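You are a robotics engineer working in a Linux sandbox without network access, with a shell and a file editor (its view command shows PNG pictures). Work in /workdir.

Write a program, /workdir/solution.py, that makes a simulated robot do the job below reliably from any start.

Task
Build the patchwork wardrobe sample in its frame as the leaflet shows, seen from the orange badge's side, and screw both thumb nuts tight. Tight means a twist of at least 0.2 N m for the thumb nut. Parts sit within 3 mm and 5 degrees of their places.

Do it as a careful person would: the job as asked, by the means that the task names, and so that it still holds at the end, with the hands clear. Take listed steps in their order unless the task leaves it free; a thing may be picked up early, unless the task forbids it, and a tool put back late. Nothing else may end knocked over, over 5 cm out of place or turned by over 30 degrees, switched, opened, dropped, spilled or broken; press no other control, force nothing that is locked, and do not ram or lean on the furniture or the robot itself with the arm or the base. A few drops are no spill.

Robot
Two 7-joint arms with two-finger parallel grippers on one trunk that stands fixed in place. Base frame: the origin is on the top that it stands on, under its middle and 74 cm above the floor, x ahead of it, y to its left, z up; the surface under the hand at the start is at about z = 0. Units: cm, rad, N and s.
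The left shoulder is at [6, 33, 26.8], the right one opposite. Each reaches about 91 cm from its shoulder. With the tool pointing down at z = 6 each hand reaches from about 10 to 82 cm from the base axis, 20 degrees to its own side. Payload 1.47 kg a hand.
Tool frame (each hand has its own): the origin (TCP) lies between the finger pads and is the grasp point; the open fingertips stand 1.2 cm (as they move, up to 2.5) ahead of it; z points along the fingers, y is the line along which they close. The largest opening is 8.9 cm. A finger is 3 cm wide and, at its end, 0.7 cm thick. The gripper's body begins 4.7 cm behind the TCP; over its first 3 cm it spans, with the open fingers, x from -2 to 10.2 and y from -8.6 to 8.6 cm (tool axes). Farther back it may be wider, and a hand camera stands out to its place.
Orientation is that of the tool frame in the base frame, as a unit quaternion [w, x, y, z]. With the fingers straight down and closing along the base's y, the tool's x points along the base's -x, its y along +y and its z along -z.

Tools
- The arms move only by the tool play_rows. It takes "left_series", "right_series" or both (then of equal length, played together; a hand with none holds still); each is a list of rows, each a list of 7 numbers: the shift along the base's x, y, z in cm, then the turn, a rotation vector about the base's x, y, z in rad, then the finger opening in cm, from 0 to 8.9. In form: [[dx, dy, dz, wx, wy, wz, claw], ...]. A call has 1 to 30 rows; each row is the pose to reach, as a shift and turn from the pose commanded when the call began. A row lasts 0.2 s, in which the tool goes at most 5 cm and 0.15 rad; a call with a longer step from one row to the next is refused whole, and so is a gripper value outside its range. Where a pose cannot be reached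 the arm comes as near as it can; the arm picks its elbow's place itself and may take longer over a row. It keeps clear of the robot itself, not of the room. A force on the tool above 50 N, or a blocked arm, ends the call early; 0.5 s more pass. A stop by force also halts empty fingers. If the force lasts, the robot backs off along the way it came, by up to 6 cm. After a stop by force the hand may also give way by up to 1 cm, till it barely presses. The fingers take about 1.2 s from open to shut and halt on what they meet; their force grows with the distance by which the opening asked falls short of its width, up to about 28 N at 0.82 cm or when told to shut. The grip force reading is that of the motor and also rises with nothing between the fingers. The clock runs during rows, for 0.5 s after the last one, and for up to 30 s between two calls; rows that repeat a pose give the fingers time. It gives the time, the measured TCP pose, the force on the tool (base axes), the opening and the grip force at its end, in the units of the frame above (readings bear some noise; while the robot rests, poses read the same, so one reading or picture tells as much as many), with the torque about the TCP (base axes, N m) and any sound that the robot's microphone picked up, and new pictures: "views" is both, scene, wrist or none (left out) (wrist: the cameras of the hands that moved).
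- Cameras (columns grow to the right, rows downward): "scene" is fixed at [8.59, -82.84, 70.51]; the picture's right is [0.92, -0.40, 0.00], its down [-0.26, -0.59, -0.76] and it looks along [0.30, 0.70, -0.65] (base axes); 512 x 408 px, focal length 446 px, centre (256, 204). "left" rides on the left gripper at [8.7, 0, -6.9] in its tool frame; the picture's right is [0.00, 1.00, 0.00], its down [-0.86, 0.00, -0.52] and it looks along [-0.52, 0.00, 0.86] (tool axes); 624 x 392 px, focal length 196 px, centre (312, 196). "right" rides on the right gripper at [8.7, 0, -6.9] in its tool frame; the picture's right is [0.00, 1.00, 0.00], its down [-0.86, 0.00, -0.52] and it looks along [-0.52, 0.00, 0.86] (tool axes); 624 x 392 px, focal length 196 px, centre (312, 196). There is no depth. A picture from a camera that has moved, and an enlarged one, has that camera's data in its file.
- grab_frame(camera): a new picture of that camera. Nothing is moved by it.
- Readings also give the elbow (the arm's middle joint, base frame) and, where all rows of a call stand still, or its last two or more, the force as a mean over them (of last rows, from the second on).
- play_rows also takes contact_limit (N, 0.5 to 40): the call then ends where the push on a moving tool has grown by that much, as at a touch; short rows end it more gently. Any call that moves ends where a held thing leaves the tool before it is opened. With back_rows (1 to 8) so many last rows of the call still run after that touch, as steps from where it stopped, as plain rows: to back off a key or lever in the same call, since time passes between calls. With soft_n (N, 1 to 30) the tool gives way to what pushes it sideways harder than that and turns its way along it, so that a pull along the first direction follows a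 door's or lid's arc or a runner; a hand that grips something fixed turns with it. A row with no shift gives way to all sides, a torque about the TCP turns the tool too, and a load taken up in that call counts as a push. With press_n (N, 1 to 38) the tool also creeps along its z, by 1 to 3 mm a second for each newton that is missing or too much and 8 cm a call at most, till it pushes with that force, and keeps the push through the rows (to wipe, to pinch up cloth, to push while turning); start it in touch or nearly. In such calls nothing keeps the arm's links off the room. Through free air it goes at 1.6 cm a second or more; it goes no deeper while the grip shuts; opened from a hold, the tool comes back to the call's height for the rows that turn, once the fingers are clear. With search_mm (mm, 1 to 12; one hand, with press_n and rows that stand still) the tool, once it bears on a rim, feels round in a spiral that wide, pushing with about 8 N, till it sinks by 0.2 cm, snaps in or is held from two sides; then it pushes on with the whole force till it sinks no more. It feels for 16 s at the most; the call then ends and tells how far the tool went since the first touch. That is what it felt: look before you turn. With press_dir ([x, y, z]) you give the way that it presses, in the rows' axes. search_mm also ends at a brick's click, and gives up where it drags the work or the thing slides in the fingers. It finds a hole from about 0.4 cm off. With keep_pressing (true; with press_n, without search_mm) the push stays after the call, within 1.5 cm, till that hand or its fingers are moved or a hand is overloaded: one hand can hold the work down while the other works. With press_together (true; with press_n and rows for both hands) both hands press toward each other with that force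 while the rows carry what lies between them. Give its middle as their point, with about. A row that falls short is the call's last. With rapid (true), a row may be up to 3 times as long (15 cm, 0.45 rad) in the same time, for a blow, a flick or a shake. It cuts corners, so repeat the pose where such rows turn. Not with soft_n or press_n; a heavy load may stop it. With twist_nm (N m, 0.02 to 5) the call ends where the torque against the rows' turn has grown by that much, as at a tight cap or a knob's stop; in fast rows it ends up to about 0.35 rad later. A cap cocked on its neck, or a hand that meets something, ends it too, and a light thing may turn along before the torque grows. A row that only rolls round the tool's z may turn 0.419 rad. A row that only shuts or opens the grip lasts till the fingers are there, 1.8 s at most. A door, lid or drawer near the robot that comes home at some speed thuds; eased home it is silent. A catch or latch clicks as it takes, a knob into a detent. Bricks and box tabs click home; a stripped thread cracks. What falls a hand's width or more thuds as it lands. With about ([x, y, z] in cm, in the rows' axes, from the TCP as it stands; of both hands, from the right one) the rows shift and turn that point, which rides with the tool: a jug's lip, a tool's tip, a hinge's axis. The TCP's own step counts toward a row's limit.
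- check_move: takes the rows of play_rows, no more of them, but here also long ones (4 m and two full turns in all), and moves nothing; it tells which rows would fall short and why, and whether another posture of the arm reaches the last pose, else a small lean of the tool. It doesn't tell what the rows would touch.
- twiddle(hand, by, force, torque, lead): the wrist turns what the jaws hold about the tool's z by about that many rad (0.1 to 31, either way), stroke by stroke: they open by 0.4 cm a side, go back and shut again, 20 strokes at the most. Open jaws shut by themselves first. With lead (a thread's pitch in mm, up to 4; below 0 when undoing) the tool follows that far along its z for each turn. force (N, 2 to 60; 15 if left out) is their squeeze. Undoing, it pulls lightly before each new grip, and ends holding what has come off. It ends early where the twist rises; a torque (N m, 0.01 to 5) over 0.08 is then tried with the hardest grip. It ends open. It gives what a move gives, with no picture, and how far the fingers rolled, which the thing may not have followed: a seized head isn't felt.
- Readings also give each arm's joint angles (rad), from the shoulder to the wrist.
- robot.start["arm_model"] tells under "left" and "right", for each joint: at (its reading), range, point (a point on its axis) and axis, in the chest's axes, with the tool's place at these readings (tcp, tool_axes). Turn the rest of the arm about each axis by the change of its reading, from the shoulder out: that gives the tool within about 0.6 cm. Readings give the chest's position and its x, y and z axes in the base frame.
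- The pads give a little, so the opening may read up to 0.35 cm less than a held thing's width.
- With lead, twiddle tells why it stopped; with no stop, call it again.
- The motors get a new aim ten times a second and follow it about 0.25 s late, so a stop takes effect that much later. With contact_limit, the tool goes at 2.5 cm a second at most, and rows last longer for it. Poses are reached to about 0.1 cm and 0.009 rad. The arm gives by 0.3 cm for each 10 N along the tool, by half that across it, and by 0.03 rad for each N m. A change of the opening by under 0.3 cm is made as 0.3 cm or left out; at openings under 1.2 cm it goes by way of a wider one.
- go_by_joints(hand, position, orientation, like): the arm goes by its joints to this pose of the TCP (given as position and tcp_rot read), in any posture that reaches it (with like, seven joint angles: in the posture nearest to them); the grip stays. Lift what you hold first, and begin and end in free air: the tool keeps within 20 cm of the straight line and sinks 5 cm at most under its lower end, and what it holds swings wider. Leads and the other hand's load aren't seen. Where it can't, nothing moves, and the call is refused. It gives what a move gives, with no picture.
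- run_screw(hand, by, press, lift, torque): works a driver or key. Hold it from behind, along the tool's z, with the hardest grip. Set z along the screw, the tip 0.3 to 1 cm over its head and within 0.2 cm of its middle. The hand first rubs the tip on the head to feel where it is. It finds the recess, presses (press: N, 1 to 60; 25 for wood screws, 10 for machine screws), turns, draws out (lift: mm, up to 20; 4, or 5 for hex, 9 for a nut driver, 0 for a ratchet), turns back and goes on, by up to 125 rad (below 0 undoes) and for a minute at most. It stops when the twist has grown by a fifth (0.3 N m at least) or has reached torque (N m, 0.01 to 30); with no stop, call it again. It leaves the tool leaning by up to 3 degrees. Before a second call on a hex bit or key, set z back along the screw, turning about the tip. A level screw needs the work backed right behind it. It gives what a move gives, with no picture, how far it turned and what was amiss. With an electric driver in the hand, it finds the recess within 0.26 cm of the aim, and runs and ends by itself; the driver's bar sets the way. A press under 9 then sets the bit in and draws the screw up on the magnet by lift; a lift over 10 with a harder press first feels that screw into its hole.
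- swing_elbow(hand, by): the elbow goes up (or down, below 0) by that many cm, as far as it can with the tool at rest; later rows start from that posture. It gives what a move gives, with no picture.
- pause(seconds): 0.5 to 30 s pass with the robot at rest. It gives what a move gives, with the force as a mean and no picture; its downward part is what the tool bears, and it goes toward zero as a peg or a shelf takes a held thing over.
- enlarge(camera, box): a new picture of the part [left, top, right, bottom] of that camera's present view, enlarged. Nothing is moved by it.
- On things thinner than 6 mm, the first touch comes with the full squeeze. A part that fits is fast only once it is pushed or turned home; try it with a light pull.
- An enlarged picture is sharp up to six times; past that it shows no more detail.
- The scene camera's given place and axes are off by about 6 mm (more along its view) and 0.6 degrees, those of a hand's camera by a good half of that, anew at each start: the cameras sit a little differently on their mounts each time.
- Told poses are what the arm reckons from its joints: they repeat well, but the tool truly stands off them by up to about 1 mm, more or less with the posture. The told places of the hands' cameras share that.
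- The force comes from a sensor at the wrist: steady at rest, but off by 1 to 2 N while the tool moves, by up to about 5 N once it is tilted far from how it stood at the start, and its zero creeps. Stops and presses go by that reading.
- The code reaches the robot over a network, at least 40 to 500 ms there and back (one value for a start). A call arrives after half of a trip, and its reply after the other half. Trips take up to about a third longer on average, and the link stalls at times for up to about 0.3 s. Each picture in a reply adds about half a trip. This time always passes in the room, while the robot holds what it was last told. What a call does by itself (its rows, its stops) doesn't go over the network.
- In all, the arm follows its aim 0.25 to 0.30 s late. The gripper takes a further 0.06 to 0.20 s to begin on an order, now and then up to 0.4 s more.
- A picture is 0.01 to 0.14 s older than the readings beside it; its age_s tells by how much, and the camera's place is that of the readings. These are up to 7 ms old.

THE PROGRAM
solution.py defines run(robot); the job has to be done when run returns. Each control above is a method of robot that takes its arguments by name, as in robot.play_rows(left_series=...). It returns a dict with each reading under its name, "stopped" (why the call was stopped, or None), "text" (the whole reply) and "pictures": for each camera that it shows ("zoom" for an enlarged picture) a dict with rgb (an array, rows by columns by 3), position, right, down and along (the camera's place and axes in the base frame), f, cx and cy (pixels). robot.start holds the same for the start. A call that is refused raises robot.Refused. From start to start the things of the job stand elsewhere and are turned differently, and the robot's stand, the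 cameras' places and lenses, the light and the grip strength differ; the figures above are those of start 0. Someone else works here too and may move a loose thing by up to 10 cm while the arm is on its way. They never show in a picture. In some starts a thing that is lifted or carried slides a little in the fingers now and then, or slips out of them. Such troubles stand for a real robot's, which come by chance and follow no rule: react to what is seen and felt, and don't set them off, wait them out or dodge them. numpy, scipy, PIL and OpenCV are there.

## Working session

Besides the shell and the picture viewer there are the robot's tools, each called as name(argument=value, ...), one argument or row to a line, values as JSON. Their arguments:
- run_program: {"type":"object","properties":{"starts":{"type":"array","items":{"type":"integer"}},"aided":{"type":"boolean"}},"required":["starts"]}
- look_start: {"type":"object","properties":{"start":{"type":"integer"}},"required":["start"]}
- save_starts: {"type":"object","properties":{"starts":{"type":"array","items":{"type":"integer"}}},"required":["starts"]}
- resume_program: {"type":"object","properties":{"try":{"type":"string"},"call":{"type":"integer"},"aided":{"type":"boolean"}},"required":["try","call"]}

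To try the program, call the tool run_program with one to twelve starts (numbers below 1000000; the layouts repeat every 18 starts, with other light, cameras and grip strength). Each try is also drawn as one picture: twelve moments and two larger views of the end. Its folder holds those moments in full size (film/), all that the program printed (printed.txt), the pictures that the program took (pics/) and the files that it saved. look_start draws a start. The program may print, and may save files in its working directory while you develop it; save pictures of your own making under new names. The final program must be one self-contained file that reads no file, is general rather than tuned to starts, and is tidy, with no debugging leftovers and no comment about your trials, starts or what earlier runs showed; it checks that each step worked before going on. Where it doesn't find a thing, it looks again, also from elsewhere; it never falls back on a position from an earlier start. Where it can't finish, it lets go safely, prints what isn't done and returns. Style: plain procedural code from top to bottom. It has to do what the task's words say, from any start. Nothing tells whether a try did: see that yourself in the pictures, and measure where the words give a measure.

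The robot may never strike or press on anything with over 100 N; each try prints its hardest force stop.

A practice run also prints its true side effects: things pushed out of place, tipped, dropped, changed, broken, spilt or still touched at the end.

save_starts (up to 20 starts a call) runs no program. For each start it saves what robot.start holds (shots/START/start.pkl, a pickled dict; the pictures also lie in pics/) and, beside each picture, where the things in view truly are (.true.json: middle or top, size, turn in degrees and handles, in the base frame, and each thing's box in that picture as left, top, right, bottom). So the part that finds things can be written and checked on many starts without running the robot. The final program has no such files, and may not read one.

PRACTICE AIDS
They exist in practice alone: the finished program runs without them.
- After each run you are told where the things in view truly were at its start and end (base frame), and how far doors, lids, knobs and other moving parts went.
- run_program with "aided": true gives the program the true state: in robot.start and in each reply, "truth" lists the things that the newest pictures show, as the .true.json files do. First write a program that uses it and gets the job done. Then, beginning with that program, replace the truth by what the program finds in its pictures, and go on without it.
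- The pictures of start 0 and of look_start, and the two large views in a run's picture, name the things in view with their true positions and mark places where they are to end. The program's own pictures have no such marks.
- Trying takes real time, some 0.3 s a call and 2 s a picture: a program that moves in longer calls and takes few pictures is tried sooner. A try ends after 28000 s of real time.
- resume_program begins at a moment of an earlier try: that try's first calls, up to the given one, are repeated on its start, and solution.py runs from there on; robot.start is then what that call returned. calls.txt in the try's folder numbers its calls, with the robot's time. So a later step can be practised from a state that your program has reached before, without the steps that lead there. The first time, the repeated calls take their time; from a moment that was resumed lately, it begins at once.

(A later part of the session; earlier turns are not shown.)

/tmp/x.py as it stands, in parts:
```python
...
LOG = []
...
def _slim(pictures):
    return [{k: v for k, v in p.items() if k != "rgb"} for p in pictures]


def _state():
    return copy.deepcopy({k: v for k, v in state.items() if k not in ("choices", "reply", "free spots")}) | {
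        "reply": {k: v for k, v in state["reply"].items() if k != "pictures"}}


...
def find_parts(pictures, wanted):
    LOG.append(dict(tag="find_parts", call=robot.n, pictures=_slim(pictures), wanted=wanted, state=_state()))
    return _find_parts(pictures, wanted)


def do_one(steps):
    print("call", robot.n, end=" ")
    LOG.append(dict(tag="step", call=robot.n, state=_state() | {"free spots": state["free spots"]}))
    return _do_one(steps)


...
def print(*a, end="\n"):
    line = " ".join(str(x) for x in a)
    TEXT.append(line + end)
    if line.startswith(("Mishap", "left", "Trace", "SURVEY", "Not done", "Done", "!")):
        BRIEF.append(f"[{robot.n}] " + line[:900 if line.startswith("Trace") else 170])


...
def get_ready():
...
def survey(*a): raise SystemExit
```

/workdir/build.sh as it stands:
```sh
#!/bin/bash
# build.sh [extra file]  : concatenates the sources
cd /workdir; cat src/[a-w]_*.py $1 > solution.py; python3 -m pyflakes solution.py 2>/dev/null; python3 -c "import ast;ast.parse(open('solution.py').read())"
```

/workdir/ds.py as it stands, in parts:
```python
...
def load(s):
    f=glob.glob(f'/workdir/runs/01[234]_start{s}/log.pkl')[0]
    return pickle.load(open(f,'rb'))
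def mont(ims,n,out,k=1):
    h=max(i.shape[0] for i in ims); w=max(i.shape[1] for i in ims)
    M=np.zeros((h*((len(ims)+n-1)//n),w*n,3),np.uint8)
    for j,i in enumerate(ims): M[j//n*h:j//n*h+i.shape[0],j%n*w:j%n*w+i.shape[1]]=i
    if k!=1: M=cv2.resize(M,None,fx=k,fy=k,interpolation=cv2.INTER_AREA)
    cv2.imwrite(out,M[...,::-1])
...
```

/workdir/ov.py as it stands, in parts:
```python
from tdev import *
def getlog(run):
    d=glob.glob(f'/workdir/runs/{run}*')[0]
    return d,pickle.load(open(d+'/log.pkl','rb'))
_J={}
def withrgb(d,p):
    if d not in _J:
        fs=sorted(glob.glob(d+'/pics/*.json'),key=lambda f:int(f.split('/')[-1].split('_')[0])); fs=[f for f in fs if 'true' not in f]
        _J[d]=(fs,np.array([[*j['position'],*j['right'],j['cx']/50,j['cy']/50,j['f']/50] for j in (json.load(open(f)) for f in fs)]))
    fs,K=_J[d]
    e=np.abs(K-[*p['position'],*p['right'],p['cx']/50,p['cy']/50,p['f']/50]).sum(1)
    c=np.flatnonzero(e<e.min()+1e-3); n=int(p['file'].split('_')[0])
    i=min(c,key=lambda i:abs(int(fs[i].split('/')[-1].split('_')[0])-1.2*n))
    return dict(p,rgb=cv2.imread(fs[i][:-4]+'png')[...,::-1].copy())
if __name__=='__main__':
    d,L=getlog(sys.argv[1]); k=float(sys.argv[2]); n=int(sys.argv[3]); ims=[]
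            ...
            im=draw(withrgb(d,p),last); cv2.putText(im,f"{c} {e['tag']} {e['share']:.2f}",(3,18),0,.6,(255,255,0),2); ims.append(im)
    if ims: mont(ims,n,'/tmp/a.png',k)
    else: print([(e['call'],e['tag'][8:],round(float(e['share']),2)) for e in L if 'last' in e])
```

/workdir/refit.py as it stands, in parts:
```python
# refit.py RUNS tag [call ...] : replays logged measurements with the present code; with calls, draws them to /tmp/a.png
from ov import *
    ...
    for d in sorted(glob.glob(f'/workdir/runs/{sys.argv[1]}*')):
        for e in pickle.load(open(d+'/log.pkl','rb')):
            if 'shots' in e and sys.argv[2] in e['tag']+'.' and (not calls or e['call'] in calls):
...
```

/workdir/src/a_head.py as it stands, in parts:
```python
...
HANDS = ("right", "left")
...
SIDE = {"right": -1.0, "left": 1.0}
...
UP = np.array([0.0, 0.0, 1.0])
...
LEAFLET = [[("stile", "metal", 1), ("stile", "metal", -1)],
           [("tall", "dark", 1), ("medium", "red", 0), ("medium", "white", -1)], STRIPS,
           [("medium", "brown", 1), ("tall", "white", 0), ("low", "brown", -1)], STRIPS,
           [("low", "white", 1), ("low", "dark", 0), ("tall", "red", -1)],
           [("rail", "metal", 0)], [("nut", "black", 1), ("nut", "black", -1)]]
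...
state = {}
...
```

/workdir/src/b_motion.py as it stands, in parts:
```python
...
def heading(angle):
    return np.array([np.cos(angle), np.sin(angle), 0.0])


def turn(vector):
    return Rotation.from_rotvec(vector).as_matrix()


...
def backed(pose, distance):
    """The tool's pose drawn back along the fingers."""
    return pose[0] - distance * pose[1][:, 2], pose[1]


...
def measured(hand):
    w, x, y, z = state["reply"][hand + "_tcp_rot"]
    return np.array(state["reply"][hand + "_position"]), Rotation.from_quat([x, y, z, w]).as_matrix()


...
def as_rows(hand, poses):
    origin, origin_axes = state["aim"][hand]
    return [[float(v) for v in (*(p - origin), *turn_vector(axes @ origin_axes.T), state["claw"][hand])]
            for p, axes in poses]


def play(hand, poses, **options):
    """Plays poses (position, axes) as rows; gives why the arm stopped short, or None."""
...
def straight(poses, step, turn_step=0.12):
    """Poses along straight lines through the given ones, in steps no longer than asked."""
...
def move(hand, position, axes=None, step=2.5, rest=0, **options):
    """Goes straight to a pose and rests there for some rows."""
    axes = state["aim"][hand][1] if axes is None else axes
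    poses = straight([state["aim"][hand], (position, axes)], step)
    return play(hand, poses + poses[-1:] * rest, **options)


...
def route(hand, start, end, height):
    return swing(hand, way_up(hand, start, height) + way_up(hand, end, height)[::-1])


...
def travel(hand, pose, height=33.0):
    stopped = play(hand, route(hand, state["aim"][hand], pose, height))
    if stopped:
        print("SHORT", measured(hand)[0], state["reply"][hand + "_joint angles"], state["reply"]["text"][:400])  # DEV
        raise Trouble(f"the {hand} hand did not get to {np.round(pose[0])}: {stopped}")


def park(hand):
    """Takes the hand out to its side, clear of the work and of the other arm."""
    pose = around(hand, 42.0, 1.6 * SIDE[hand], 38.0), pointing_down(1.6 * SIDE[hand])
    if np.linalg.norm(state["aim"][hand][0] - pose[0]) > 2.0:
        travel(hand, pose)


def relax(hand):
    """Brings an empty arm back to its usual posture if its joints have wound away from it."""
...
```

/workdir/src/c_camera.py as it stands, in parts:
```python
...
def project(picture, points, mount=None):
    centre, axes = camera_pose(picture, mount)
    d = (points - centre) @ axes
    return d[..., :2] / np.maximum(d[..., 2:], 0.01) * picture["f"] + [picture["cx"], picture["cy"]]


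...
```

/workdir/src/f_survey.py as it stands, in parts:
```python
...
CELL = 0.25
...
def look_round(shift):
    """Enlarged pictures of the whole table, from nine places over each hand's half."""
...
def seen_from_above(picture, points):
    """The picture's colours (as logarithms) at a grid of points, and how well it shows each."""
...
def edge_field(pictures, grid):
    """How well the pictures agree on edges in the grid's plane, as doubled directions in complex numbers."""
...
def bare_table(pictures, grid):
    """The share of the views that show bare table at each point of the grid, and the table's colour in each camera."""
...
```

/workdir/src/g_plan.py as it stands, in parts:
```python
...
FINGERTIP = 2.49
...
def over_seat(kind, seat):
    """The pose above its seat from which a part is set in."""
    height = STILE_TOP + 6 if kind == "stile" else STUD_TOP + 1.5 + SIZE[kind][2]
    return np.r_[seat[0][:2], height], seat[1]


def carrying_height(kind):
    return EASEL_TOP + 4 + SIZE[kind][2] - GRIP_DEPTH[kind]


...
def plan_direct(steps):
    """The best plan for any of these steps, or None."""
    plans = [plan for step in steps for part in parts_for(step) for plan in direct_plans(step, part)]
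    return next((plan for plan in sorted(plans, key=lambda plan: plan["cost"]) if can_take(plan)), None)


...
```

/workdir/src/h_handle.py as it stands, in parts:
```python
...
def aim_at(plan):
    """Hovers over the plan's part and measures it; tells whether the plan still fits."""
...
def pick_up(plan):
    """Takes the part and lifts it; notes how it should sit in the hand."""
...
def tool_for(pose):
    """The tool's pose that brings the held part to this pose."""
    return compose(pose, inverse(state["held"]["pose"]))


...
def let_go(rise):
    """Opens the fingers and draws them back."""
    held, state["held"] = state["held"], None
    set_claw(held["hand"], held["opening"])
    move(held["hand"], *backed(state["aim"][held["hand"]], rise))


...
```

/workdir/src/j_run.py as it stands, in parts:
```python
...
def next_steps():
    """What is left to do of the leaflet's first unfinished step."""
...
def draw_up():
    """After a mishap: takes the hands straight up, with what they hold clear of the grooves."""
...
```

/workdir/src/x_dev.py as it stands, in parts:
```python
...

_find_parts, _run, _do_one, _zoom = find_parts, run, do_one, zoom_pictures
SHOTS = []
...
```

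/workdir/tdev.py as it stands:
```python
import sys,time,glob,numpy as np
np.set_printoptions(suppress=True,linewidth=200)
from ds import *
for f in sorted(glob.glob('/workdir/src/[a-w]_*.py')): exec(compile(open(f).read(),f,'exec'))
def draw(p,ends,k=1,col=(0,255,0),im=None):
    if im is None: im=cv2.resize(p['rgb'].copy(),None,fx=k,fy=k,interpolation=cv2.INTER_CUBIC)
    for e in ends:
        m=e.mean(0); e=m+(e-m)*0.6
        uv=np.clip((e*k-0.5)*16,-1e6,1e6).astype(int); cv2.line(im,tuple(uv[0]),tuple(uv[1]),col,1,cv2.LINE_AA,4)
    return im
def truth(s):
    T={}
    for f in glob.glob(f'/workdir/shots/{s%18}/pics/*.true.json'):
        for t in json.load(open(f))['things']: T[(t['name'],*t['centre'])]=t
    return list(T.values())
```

```bash
cd /workdir
cat > /tmp/e.py <<'E'

def lean_pose(hand, centre, yaw, offset, cam):
    z = np.array([0, -SIDE[hand], -1]) / np.sqrt(2)
    x = np.array([cam, 0, 0.0])
    axes = turn(yaw * UP) @ np.column_stack([x, np.cross(z, x), z])
    return centre + offset * heading(yaw), axes

def handover_test():
    park("left"); park("right"); relax("left"); relax("right")
    for H, camA, camB, centre in ((2.8, 1, 1, [26, 0, 32]), (6.8, 1, -1, [26, 0, 32]), (1.2, -1, 1, [30, 0, 34])):
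        centre = np.array(centre, float)
        state["claw"]["left"], state["claw"]["right"] = H, 2.6
        A = lean_pose("left", centre, 0, 3.5 * (camA if camA != camB else 1), camA)
        A = backed(A, FINGERTIP - 0.3)
        try:
            travel("left", A)
        except Trouble as t:
            print("!", t, state["reply"]["text"][-300:]); continue
        print("! A", state["reply"]["left_joint angles"])
        for gap in (7, 6, 5, 4.2):
            sgn = camA if camA != camB else 1
            B = backed(lean_pose("right", centre, 0, (3.5 - gap) * sgn, camB), FINGERTIP - 1.2 + H / 2)
            poses = route("right", state["aim"]["right"], backed(B, 9), 33.0) + straight([backed(B, 9), B], 2.5)
            spaced = [poses[i] for i in np.unique(np.linspace(0, len(poses) - 1, 30).round().astype(int))]
            print("!", H, camA, camB, gap, robot.check_move(right_series=as_rows("right", spaced))["text"][-150:])
            if gap == 6:
                s = play("right", poses, **{})
                print("! B", s, state["reply"]["right_joint angles"], (measured("right")[0] - B[0]).round(1))
                robot.grab_frame(camera="scene"); robot.grab_frame(camera="right")
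                move("right", *backed(B, 9)); park("right")
        park("left")

def _run(r):
    global robot
    robot = r
    get_ready()
    survey(0)
    rng = np.random.default_rng(int(abs(robot.start["left_position"][0] * 1000 + state["mount"]["left"][0] * 1e5)))
    if state["frame"]["right"][0][1] > 0:
        handover_test()
    keep = rng.random() < 0.5
    if keep:
        for _ in range(4):
            if next_steps()[0][0] == "stile":
                do_one(next_steps())
    steps = [s for g in LEAFLET for s in g if s not in state["done"]]
    rng.shuffle(steps)
    steps.sort(key=lambda s: -(s[0] in ("stile", "nut", "rail")) * 0.35 - rng.random())
    n, seen = 0, []
    for step in steps:
        if n >= 7 or seen.count(step[:2]) >= 1 + (step[0] == "strip"):
            continue
        try:
            for hand in HANDS: relax(hand)
            plan = plan_direct([step])
            if not plan or not (aim_at(plan) or aim_at(plan)): continue
            pick_up(plan)
            hand = plan["hand"]
            poses = route(hand, state["aim"][hand], tool_for(over_seat(step[0], plan["seat"])), carrying_height(step[0]))
            k = int(rng.integers(1, len(poses) - 1))
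            play(hand, poses[:max(k - 20, 0)])
            rows = as_rows(hand, poses[max(k - 20, 0):k + 5])
            for row in rows[-5:]: row[6] = 5.0
            state["reply"] = robot.play_rows(**{hand + "_series": rows})
            state["aim"][hand], state["claw"][hand], state["held"] = measured(hand), 5.0, None
            where = measured(hand)[0]
            draw_up()
            pictures = look_round(0)
            LOG.append(dict(tag="drop", call=robot.n, step=step, where=where, part=plan["part"], pictures=_slim(pictures), state=_state()))
            print("! drop", step, where.round(), k, len(poses))
            n += 1; seen.append(step[:2])
        except Trouble as t:
            print("!", t); draw_up()
            if state["held"]: let_go(0)
E
cat src/x_dev.py /tmp/e.py > /tmp/x.py; ./build.sh /tmp/x.py; cp /tmp/e.py e7.py
```

```text
(no output)
```

run_program(
  starts=[54,45,47,49],
)

```text
start 54: the program ran to its end; ended at 1040 s after 673 calls; force stops 0; side effects: none; picture: runs/021_start54/film.png
truly, at the start (base frame, cm): grooved stile middle [47.1, 47.2, 10.6], turned -84.0 degrees; grooved stile middle [33.2, -39.6, 10.6], turned -83.0 degrees; tall panel middle [43.2, 31.4, 4.0], turned -97.0 degrees; trim strip middle [26.2, 18.0, 0.6], turned -80.0 degrees; medium panel middle [30.3, -26.0, 2.8], turned -90.0 degrees; trim strip middle [23.0, -11.3, 0.6], turned -88.0 degrees; low panel middle [44.3, -31.1, 1.4], turned -100.0 degrees; medium panel middle [38.4, 32.0, 2.8], turned -97.0 degrees; trim strip middle [18.5, -15.2, 0.6], turned -93.0 degrees; tall panel middle [39.9, -26.0, 4.0], turned -90.0 degrees; trim strip middle [54.4, 18.9, 0.6], turned 4.0 degrees; low panel middle [9.9,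 17.1, 1.4], turned 75.0 degrees; medium panel middle [33.7, 32.6, 2.8], turned -97.0 degrees; trim strip middle [23.4, 1.3, 0.6], turned 127.0 degrees; low panel middle [23.3, 52.0, 1.4], turned -175.0 degrees; trim strip middle [7.9, -18.9, 0.6], turned 112.0 degrees
truly, at the end (base frame, cm): 
[95] SURVEY missing [] [('nut', 0.32), ('stile', 0.3), ('stile', 0.3)]
[98] ! A [0.326, -0.705, 0.243, 2.546, 0.984, 1.045, 0.126]
[99] ! 2.8 1 1 7 every row is in reach
[100] ! 2.8 1 1 6 every row is in reach
[102] ! B None [-0.29, -1.194, 0.567, 2.611, 1.311, 1.637, 0.047] [ 0.  0. -0.]
[108] ! 2.8 1 1 5 every row is in reach
[109] ! 2.8 1 1 4.2 every row is in reach
[111] ! A [0.326, -0.707, 0.246, 2.546, 0.983, 1.04, 0.131]
[112] ! 6.8 1 -1 7  22, 23, 24, 28, 29, 30 (row 18: the arm would meet the robot's body; short by 0.3 cm and 0.524 rad; another posture of the arm reaches the last pose)
[113] ! 6.8 1 -1 6  21, 22, 23, 24, 29, 30 (row 18: the arm would meet the robot's body; short by 0.3 cm and 0.524 rad; another posture of the arm reaches the last pose)
[115] ! B None [0.002, -1.061, 0.403, 2.611, 1.126, 1.417, -3.007] [-0. -0. -0.]
[121] ! 6.8 1 -1 5  21, 22, 23, 24, 29, 30 (row 18: the arm would meet the robot's body; short by 0.3 cm and 0.506 rad; another posture of the arm reaches the last pose)
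[122] ! 6.8 1 -1 4.2  21, 22, 23, 24, 29, 30 (row 18: the arm would meet the robot's body; short by 0.3 cm and 0.506 rad; another posture of the arm reaches the last pose)
[125] ! A [0.653, -0.789, 0.049, 2.58, 0.784, 0.942, -2.786]
[126] ! 1.2 -1 1 7 every row is in reach
[127] ! 1.2 -1 1 6 every row is in reach
[129] ! B None [-0.37, -0.799, 0.637, 2.396, 1.237, 1.454, -0.052] [-0.  0. -0.]
[134] ! 1.2 -1 1 5 every row is in reach
[135] ! 1.2 -1 1 4.2 every row is in reach
[243] ! drop ('nut', 'black', 1) [40. 22. 30.] 16 24
[311] ! drop ('rail', 'metal', 0) [40.  4. 32.] 6 15
[317] ! the tall is not where it was seen
[388] ! drop ('strip', 'brass', 1) [27.  2. 32.] 3 18
[465] ! drop ('strip', 'brass', -1) [30. 13. 32.] 6 35
[534] ! drop ('medium', 'white', -1) [43.  3. 35.] 13 26
[603] ! drop ('tall', 'red', -1) [ 39. -19.  37.] 13 37
[673] ! drop ('medium', 'brown', 1) [40. -4. 35.] 16 38

start 45: the program ran to its end; ended at 198 s after 116 calls; force stops 0; side effects: none; picture: runs/021_start45/film.png
truly, at the start (base frame, cm): grooved stile middle [35.4, 45.4, 10.6], turned -98.0 degrees; grooved stile middle [24.4, -41.7, 10.6], turned -97.0 degrees; tall panel middle [38.7, 27.5, 4.0], turned -90.0 degrees; trim strip middle [10.7, -2.4, 0.6], turned 102.0 degrees; medium panel middle [19.0, -29.6, 2.8], turned -92.0 degrees; trim strip middle [8.5, -12.0, 0.6], turned -178.0 degrees; low panel middle [15.8, -56.1, 1.4], turned -77.0 degrees; medium panel middle [33.9, 27.5, 2.8], turned -90.0 degrees; trim strip middle [5.5, 12.0, 0.6], turned 84.0 degrees; tall panel middle [28.6, -30.0, 4.0], turned -92.0 degrees; trim strip middle [13.7, 9.2, 0.6], turned -7.0 degrees; low panel middle [9.3, 25.4, 1.4], turned 4.0 degrees;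 medium panel middle [29.1, 27.6, 2.8], turned -90.0 degrees; trim strip middle [15.3, -1.9, 0.6], turned -99.0 degrees; low panel middle [19.9, 41.8, 1.4], turned 40.0 degrees; trim strip middle [42.2, 12.6, 0.6], turned -133.0 degrees
truly, at the end (base frame, cm): grooved stile middle [30.5, 4.9, 11.6], turned -90.0 degrees; grooved stile middle [24.4, -41.7, 10.6], turned -97.0 degrees; tall panel middle [38.7, 27.5, 4.0], turned -90.0 degrees; trim strip middle [10.7, -2.4, 0.6], turned 102.0 degrees; medium panel middle [19.0, -29.6, 2.8], turned -92.0 degrees; trim strip middle [8.5, -12.0, 0.6], turned -178.0 degrees; low panel middle [15.8, -56.1, 1.4], turned -77.0 degrees; medium panel middle [33.9, 27.5, 2.8], turned -90.0 degrees; trim strip middle [5.5, 12.0, 0.6], turned 84.0 degrees; tall panel middle [28.6, -30.0, 4.0], turned -92.0 degrees; trim strip middle [13.7, 9.2, 0.6], turned -7.0 degrees; low panel middle [9.3, 25.4, 1.4], turned 4.0 degrees; medium panel middle [29.1, 27.6, 2.8], turned -90.0 degrees; trim strip middle [15.3, -1.9, 0.6], turned -99.0 degrees; low panel middle [19.9, 41.8, 1.4], turned 40.0 degrees; trim strip middle [42.2, 12.6, 0.6], turned -133.0 degrees
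[94] SURVEY missing [('stile', 'metal')] [('nut', 0.33), ('nut', 0.3), ('stile', 0.22)]
[116] Trace Traceback (most recent call last):
  File "solution.py", line 1472, in run
    _run(Counting(r))
    ~~~~^^^^^^^^^^^^^
  File "solution.py", line 1524, in _run
    do_one(next_steps())
    ~~~~~~^^^^^^^^^^^^^^
  File "solution.py", line 1443, in do_one
    return _do_one(steps)
  File "solution.py", line 1306, in do_one
    raise Trouble("no part for the next step was found in reach")
<run_path>.Trouble: no part for the next step was found in reach

start 47: the program ran to its end; ended at 1057 s after 627 calls; force stops 0; side effects: none; picture: runs/021_start47/film.png
truly, at the start (base frame, cm): grooved stile middle [34.3, 37.5, 10.6], turned -53.0 degrees; grooved stile middle [32.0, -48.6, 10.6], turned -84.0 degrees; tall panel middle [48.1, 26.4, 4.0], turned -86.0 degrees; trim strip middle [17.9, 0.0, 0.6], turned -89.0 degrees; medium panel middle [28.1, -35.0, 2.8], turned -81.0 degrees; trim strip middle [23.6, 11.6, 0.6], turned 81.0 degrees; low panel middle [11.0, -47.9, 1.4], turned 105.0 degrees; medium panel middle [43.3, 26.0, 2.8], turned -86.0 degrees; trim strip middle [13.3, -13.7, 0.6], turned -157.0 degrees; tall panel middle [37.6, -33.5, 4.0], turned -81.0 degrees; trim strip middle [11.7, 13.4, 0.6], turned 116.0 degrees; low panel middle [55.3, 13.4, 1.4], turned -18.0 degrees; medium panel middle [38.5, 25.7, 2.8], turned -86.0 degrees; trim strip middle [57.0, 2.6, 0.6], turned 84.0 degrees; low panel middle [16.4, 25.5, 1.4], turned -140.0 degrees; trim strip middle [23.8, -17.1, 0.6], turned -54.0 degrees
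truly, at the end (base frame, cm): grooved stile middle [40.5, -0.1, 11.6], turned -90.0 degrees; tall panel middle [48.1, 26.4, 4.0], turned -86.0 degrees; trim strip middle [17.9, 0.0, 0.6], turned -89.0 degrees; medium panel middle [30.2, -35.3, 2.8], turned -81.0 degrees; trim strip middle [27.6, 10.5, 0.6], turned 71.0 degrees; low panel middle [11.0, -47.9, 1.4], turned 105.0 degrees; medium panel middle [43.3, 26.0, 2.8], turned -86.0 degrees; trim strip middle [13.3, -13.7, 0.6], turned -157.0 degrees; tall panel middle [37.6, -33.5, 4.0], turned -81.0 degrees; low panel middle [54.6, 13.3, 1.4], turned -24.0 degrees; medium panel middle [48.0, -3.2, 0.5], turned -87.0 degrees; trim strip middle [57.0, 2.6, 0.6], turned 84.0 degrees; low panel middle [16.4, 25.5, 1.4], turned -140.0 degrees; trim strip middle [23.8, -17.1, 0.6], turned -54.0 degrees; tall panel middle [32.8, -34.3, 4.0], turned -81.0 degrees; top rail middle [31.2, -3.2, 0.7], turned -93.0 degrees
[95] SURVEY missing [] [('stile', 0.34), ('nut', 0.32), ('stile', 0.29)]
[204] ! drop ('rail', 'metal', 0) [41. -6. 32.] 6 15
[270] ! drop ('nut', 'black', 1) [48. 17. 32.] 6 20
[339] ! drop ('strip', 'brass', -1) [24. 13. 32.] 1 23
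[413] ! drop ('strip', 'brass', 1) [40.  5. 27.] 16 21
[490] ! drop ('medium', 'white', -1) [ 43. -10.  35.] 15 27
[557] ! drop ('low', 'dark', 0) [53.  6. 33.] 5 22
[627] ! drop ('medium', 'brown', 1) [ 33. -35.  35.] 3 27

start 49: the program ran to its end; ended at 477 s after 271 calls; force stops 0; side effects: none; picture: runs/021_start49/film.png
truly, at the start (base frame, cm): grooved stile middle [38.9, 70.3, 10.6], turned -104.0 degrees; grooved stile middle [32.9, -17.1, 10.6], turned -84.0 degrees; tall panel middle [44.5, 53.5, 4.0], turned -93.0 degrees; trim strip middle [23.9, 38.5, 0.6], turned 94.0 degrees; medium panel middle [35.9, -3.8, 2.8], turned -92.0 degrees; trim strip middle [20.0, 25.5, 0.6], turned -133.0 degrees; low panel middle [12.2, 9.3, 1.4], turned -162.0 degrees; medium panel middle [39.7, 53.8, 2.8], turned -93.0 degrees; trim strip middle [14.1, 46.9, 0.6], turned 87.0 degrees; tall panel middle [45.5, -4.1, 4.0], turned -92.0 degrees; trim strip middle [52.8, 23.1, 0.6], turned 105.0 degrees; low panel middle [56.0, 47.7, 1.4], turned 110.0 degrees; medium panel middle [34.9, 54.1, 2.8], turned -93.0 degrees; trim strip middle [56.9, 8.9, 0.6], turned -169.0 degrees; low panel middle [9.8, 66.6, 1.4], turned 72.0 degrees; trim strip middle [16.6, -1.9, 0.6], turned -177.0 degrees
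truly, at the end (base frame, cm): grooved stile middle [40.5, 29.9, 11.6], turned -90.0 degrees; tall panel middle [44.5, 53.5, 4.0], turned -93.0 degrees; trim strip middle [23.9, 38.5, 0.6], turned 94.0 degrees; medium panel middle [35.9, -3.8, 2.8], turned -92.0 degrees; trim strip middle [20.0, 25.5, 0.6], turned -133.0 degrees; low panel middle [12.2, 9.3, 1.4], turned -162.0 degrees; medium panel middle [39.7, 53.8, 2.8], turned -93.0 degrees; trim strip middle [14.1, 46.9, 0.6], turned 87.0 degrees; tall panel middle [45.5, -4.1, 4.0], turned -92.0 degrees; trim strip middle [52.8, 23.1, 0.6], turned 105.0 degrees; low panel middle [56.0, 47.7, 1.4], turned 110.0 degrees; medium panel middle [34.9, 54.1, 2.8], turned -93.0 degrees; trim strip middle [56.9, 8.9, 0.6], turned -169.0 degrees; low panel middle [9.8, 66.6, 1.4], turned 72.0 degrees; trim strip middle [16.8, -1.1, 0.5], turned 170.0 degrees; tall panel middle [40.7, -4.0, 4.0], turned -92.0 degrees
[95] SURVEY missing [] [('nut', 0.36), ('stile', 0.35), ('stile', 0.22)]
[98] ! A [0.595, -0.691, 0.052, 2.569, 0.843, 0.911, 0.236]
[99] ! 2.8 1 1 7 every row is in reach
[100] ! 2.8 1 1 6 every row is in reach
[102] ! B None [0.138, -0.995, 0.405, 2.639, 1.117, 1.267, 0.162] [ 0.   0.  -0.1]
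[108] ! 2.8 1 1 5 every row is in reach
[109] ! 2.8 1 1 4.2 every row is in reach
[111] ! A [0.604, -0.684, 0.047, 2.564, 0.834, 0.911, 0.237]
[112] ! 6.8 1 -1 7  22, 23, 24, 28, 29, 30 (row 18: the arm would meet the robot's body; short by 0.3 cm and 0.524 rad; another posture of the arm reaches the last pose)
[113] ! 6.8 1 -1 6  21, 22, 23, 24, 29, 30 (row 18: the arm would meet the robot's body; short by 0.3 cm and 0.524 rad; another posture of the arm reaches the last pose)
[115] ! B None [0.553, -0.939, 0.12, 2.655, 0.834, 1.044, -2.791] [ 0.   0.  -0.1]
[121] ! 6.8 1 -1 5  21, 22, 23, 24, 29, 30 (row 18: the arm would meet the robot's body; short by 0.3 cm and 0.506 rad; another posture of the arm reaches the last pose)
[122] ! 6.8 1 -1 4.2  21, 22, 23, 24, 29, 30 (row 18: the arm would meet the robot's body; short by 0.3 cm and 0.506 rad; another posture of the arm reaches the last pose)
[125] ! A [1.044, -0.826, -0.232, 2.616, 0.475, 0.78, -2.555]
[126] ! 1.2 -1 1 7 every row is in reach
[127] ! 1.2 -1 1 6 every row is in reach
[129] ! B None [0.127, -0.628, 0.342, 2.424, 1.021, 1.147, 0.075] [ 0.  0. -0.]
[134] ! 1.2 -1 1 5 every row is in reach
[135] ! 1.2 -1 1 4.2 every row is in reach
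[261] ! drop ('rail', 'metal', 0) [38. 25. 32.] 4 15
[271] Trace Traceback (most recent call last):
  File "solution.py", line 1472, in run
    _run(Counting(r))
    ~~~~^^^^^^^^^^^^^
  File "solution.py", line 1543, in _run
    state["reply"] = robot.play_rows(**{hand + "_series": rows})
                     ~~~~~~~~~~~~~~~^^^^^^^^^^^^^^^^^^^^^^^^^^^^
  File "solution.py", line 1394, in call
    reply = getattr(self.r, name)(**k)
           ~~~~~~~~~~~~^^
Refused: row 1 steps farther than a row can; nothing moved
```

```bash
cd /workdir; cat > t19.py <<'E'
from ov import *
def drops():
    for run in ('021_start54','021_start47','021_start49'):
        d,L=getlog(run); first=[e for e in L if e['tag']=='find_parts'][0]
        prev=first
        for e in L:
            if e['tag']=='drop': yield d,first,prev,e; prev=e
def pics(d,e):
    fs=sorted([f for f in glob.glob(d+'/pics/*.json') if 'true' not in f],key=lambda f:int(f.split('/')[-1].split('_')[0]))
    return [withrgb(d,p) for p in e['pictures']]
if __name__=='__main__':
    ims=[]
    for d,first,prev,e in drops():
        state.update(e['state']); A,B=pics(d,prev),pics(d,e); best=None
        for a,b in zip(A,B):
            la,lb=[cv2.GaussianBlur(np.log(p['rgb'].astype(np.float32)+10),(0,0),1) for p in (a,b)]
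            k=np.ones((7,7),np.uint8); df=np.maximum(lb-cv2.dilate(la,k),cv2.erode(la,k)-lb).max(2)>0.15
            c=project(b,np.r_[e['where'][:2],1.0]); s=np.linalg.norm((c-[312,196])/[312,196])
            if best is None or s<best[0]: best=(s,b,df,c)
        s,b,df,c=best; im=b['rgb'].copy(); im[df&~cv2.erode(df.astype(np.uint8),np.ones((3,3),np.uint8)).astype(bool)]=(0,255,0)
        cv2.circle(im,tuple(c.astype(int)),4,(255,0,255),-1); cv2.putText(im,f"{d[-2:]} {e['call']} {e['step'][:2]}",(3,22),0,.8,(255,255,0),2); ims.append(im)
    mont(ims,4,'/tmp/a.png',.62)
E
python t19.py; ls runs/021_start54/pics | grep -E "scene|right" | head; ls runs/021_start54/pics | wc -l
```

```text
000_right.json
000_right.png
000_scene.json
000_scene.png
125_scene.json
125_scene.png
126_right.json
126_right.png
141_scene.json
141_scene.png
678
```

View /tmp/a.png

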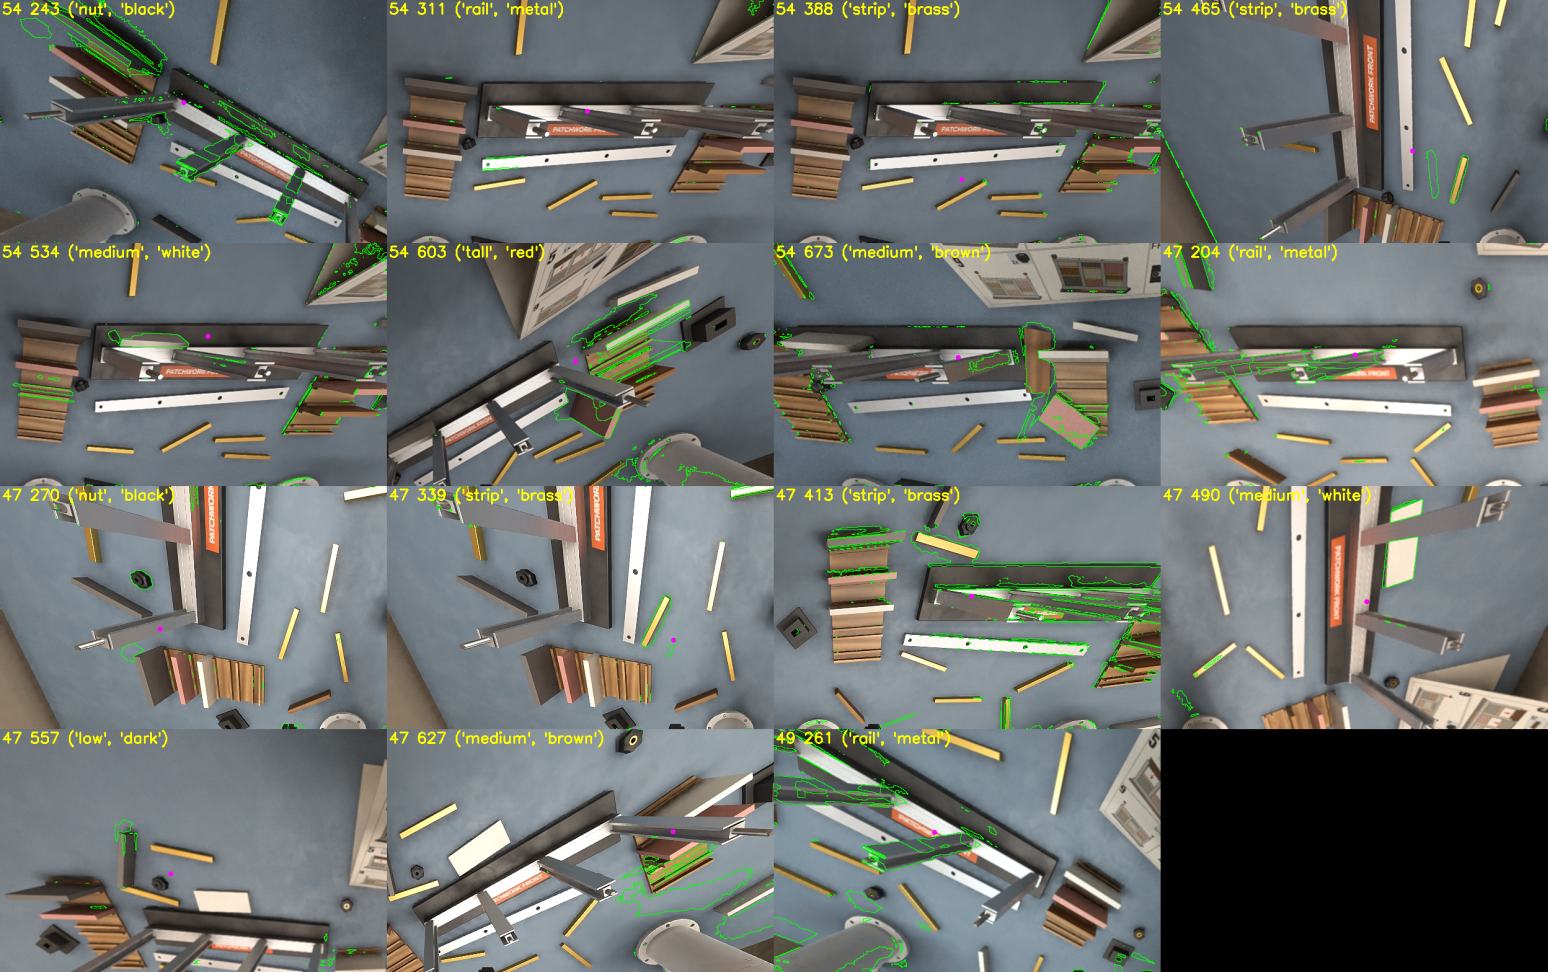

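```bash
cd /workdir; python - <<'E'
s=open('ov.py').read()
a=s.index('def getlog'); b=s.index("if __name__")
s=s[:a]+'''def getlog(run):
    d=glob.glob(f'/workdir/runs/{run}*')[0]; L=pickle.load(open(d+'/log.pkl','rb'))
    fs=sorted([f for f in glob.glob(d+'/pics/*.json') if 'true' not in f],key=lambda f:int(f.split('/')[-1].split('_')[0]))
    K=np.array([[*j['position'],*j['right'],j['cx']/50,j['cy']/50,j['f']/50] for j in (json.load(open(f)) for f in fs)]); at=0
    ps=[p for e in L for p in e.get('pictures',[])+[q for s,_ in e.get('shots',[]) for q in s]]; seen={}
    for p in sorted(ps,key=lambda p:int(p['file'].split('_')[0])):
        if p['file'] not in seen:
            e=np.abs(K-[*p['position'],*p['right'],p['cx']/50,p['cy']/50,p['f']/50]).sum(1)[at:]
            at+=int(np.flatnonzero(e<max(e.min(),0)+1e-3)[0]) if e.min()>2e-3 else int(np.flatnonzero(e<2e-3)[0]); seen[p['file']]=fs[at][:-4]+'png'; at=min(at+1,len(fs)-1)
        p['path']=seen[p['file']]
    return d,L
def withrgb(d,p): return dict(p,rgb=cv2.imread(p['path'])[...,::-1].copy())
'''
open('ov.py','w').write(s)
s=open('refit.py').read().replace("for e in pickle.load(open(d+'/log.pkl','rb')):","for e in getlog(d.split('/')[-1])[1]:"); open('refit.py','w').write(s)
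E
cat > t20.py <<'E'
from ov import *
for run in sys.argv[1:]:
    d,L=getlog(run); e=[e for e in L if e['tag']=='find_parts'][0]; state.update(e['state'])
    P=[withrgb(d,p) for p in e['pictures']]
    find_parts(P,[('stile','metal')]*2)
    print(run,'easel',state['easel'][0][0].round(),[(c['position'][:2].round(1).tolist(),round(float(c['score']),2),float(c['dev'][0]),c['dev'][1].tolist()) for c in sorted(state['choices'],key=lambda c:-c['score'])[:4]])
E
python t20.py 021_start45 021_start49 021_start54 019_start37
```

```text
021_start45 easel [77. 38.  5.] [([35.2, 45.5], 0.22, -0.3799999952316284, [0.15000000596046448, 0.14000000059604645, -1.559999942779541]), ([59.0, -51.5], 0.16, 0.009999999776482582, [0.029999999329447746, 0.009999999776482582, -0.5699999928474426]), ([59.0, -49.8], 0.1, 0.07000000029802322, [0.019999999552965164, 0.019999999552965164, -0.6000000238418579]), ([59.0, -20.8], 0.04, 0.14000000059604645, [0.03999999910593033, 0.03999999910593033, -0.7799999713897705])]
021_start49 easel [ 62. -19.   5.] [([32.8, -17.0], 0.35, -0.3799999952316284, [0.10999999940395355, 0.12999999523162842, -1.2999999523162842]), ([39.0, 70.3], 0.22, -0.38999998569488525, [0.11999999731779099, 0.09000000357627869, -1.4199999570846558]), ([44.0, -6.7], 0.03, 0.029999999329447746, [0.25999999046325684, 0.25, -0.4399999976158142]), ([-9.0, 16.8], -0.01, 0.1899999976158142, [0.20000000298023224, 0.20999999344348907, -0.5600000023841858])]
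021_start54 easel [ 58. -32.   5.] [([33.2, -39.8], 0.3, -0.4000000059604645, [0.14000000059604645, 0.10999999940395355, -1.340000033378601]), ([47.0, 46.7], 0.3, -0.4099999964237213, [0.15000000596046448, 0.10999999940395355, -1.340000033378601]), ([-9.0, 15.5], -0.01, 0.1899999976158142, [0.1899999976158142, 0.20999999344348907, -0.5]), ([-9.0, -14.8], -0.01, 0.1899999976158142, [0.20000000298023224, 0.20000000298023224, -0.4300000071525574])]
019_start37 easel [ 59. -45.   5.] [([42.0, 41.1], 0.31, -0.4099999964237213, [0.14000000059604645, 0.10999999940395355, -1.4700000286102295]), ([23.2, -45.1], 0.3, -0.30000001192092896, [0.14000000059604645, 0.10999999940395355, -1.2599999904632568]), ([22.0, -45.1], 0.22, -0.1599999964237213, [0.1599999964237213, 0.07000000029802322, -0.8199999928474426]), ([29.5, -18.1], 0.15, -0.09000000357627869, [0.09000000357627869, 0.03999999910593033, -0.3400000035762787])]
```

```bash
cd /workdir; cat > t21.py <<'E'
from ov import *
ims=[]
for run in sys.argv[1:]:
    d,L=getlog(run); e=[e for e in L if e['tag']=='find_parts'][0]; state.update(e['state'])
    P=[withrgb(d,p) for p in e['pictures']]
    across = np.arange(-64, 64, CELL) + state["frame"]["right"][0][1]
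    grid = np.float32(np.meshgrid(np.arange(-10, 80, CELL), across, [0.8], indexing="ij"))[..., 0].transpose(1, 2, 0)
    V=[seen_from_above(p,grid) for p in P]
    im=np.exp(sum(c*w[...,None]**2 for c,w in V)/(1e-6+sum(w**2 for c,w in V))[...,None])-10
    bare,table=bare_table(P,grid)
    ims+=[np.ascontiguousarray(np.clip(x,0,255).astype(np.uint8)[::-1,::-1]) for x in (im,np.dstack([bare*255]*3),np.dstack([np.abs(edge_field(P,grid))*400]*3))]
    print(table)
mont(ims,3,'/tmp/a.png',1)
E
python t21.py 021_start45 021_start49
```

```text
{'right': array([4.5979567, 4.727388 , 4.7978544], dtype=float32), 'left': array([4.6428876, 4.776815 , 4.8820915], dtype=float32)}
{'right': array([4.8079677, 4.920665 , 4.9887805], dtype=float32), 'left': array([4.8376374, 4.9034863, 4.9400787], dtype=float32)}
```

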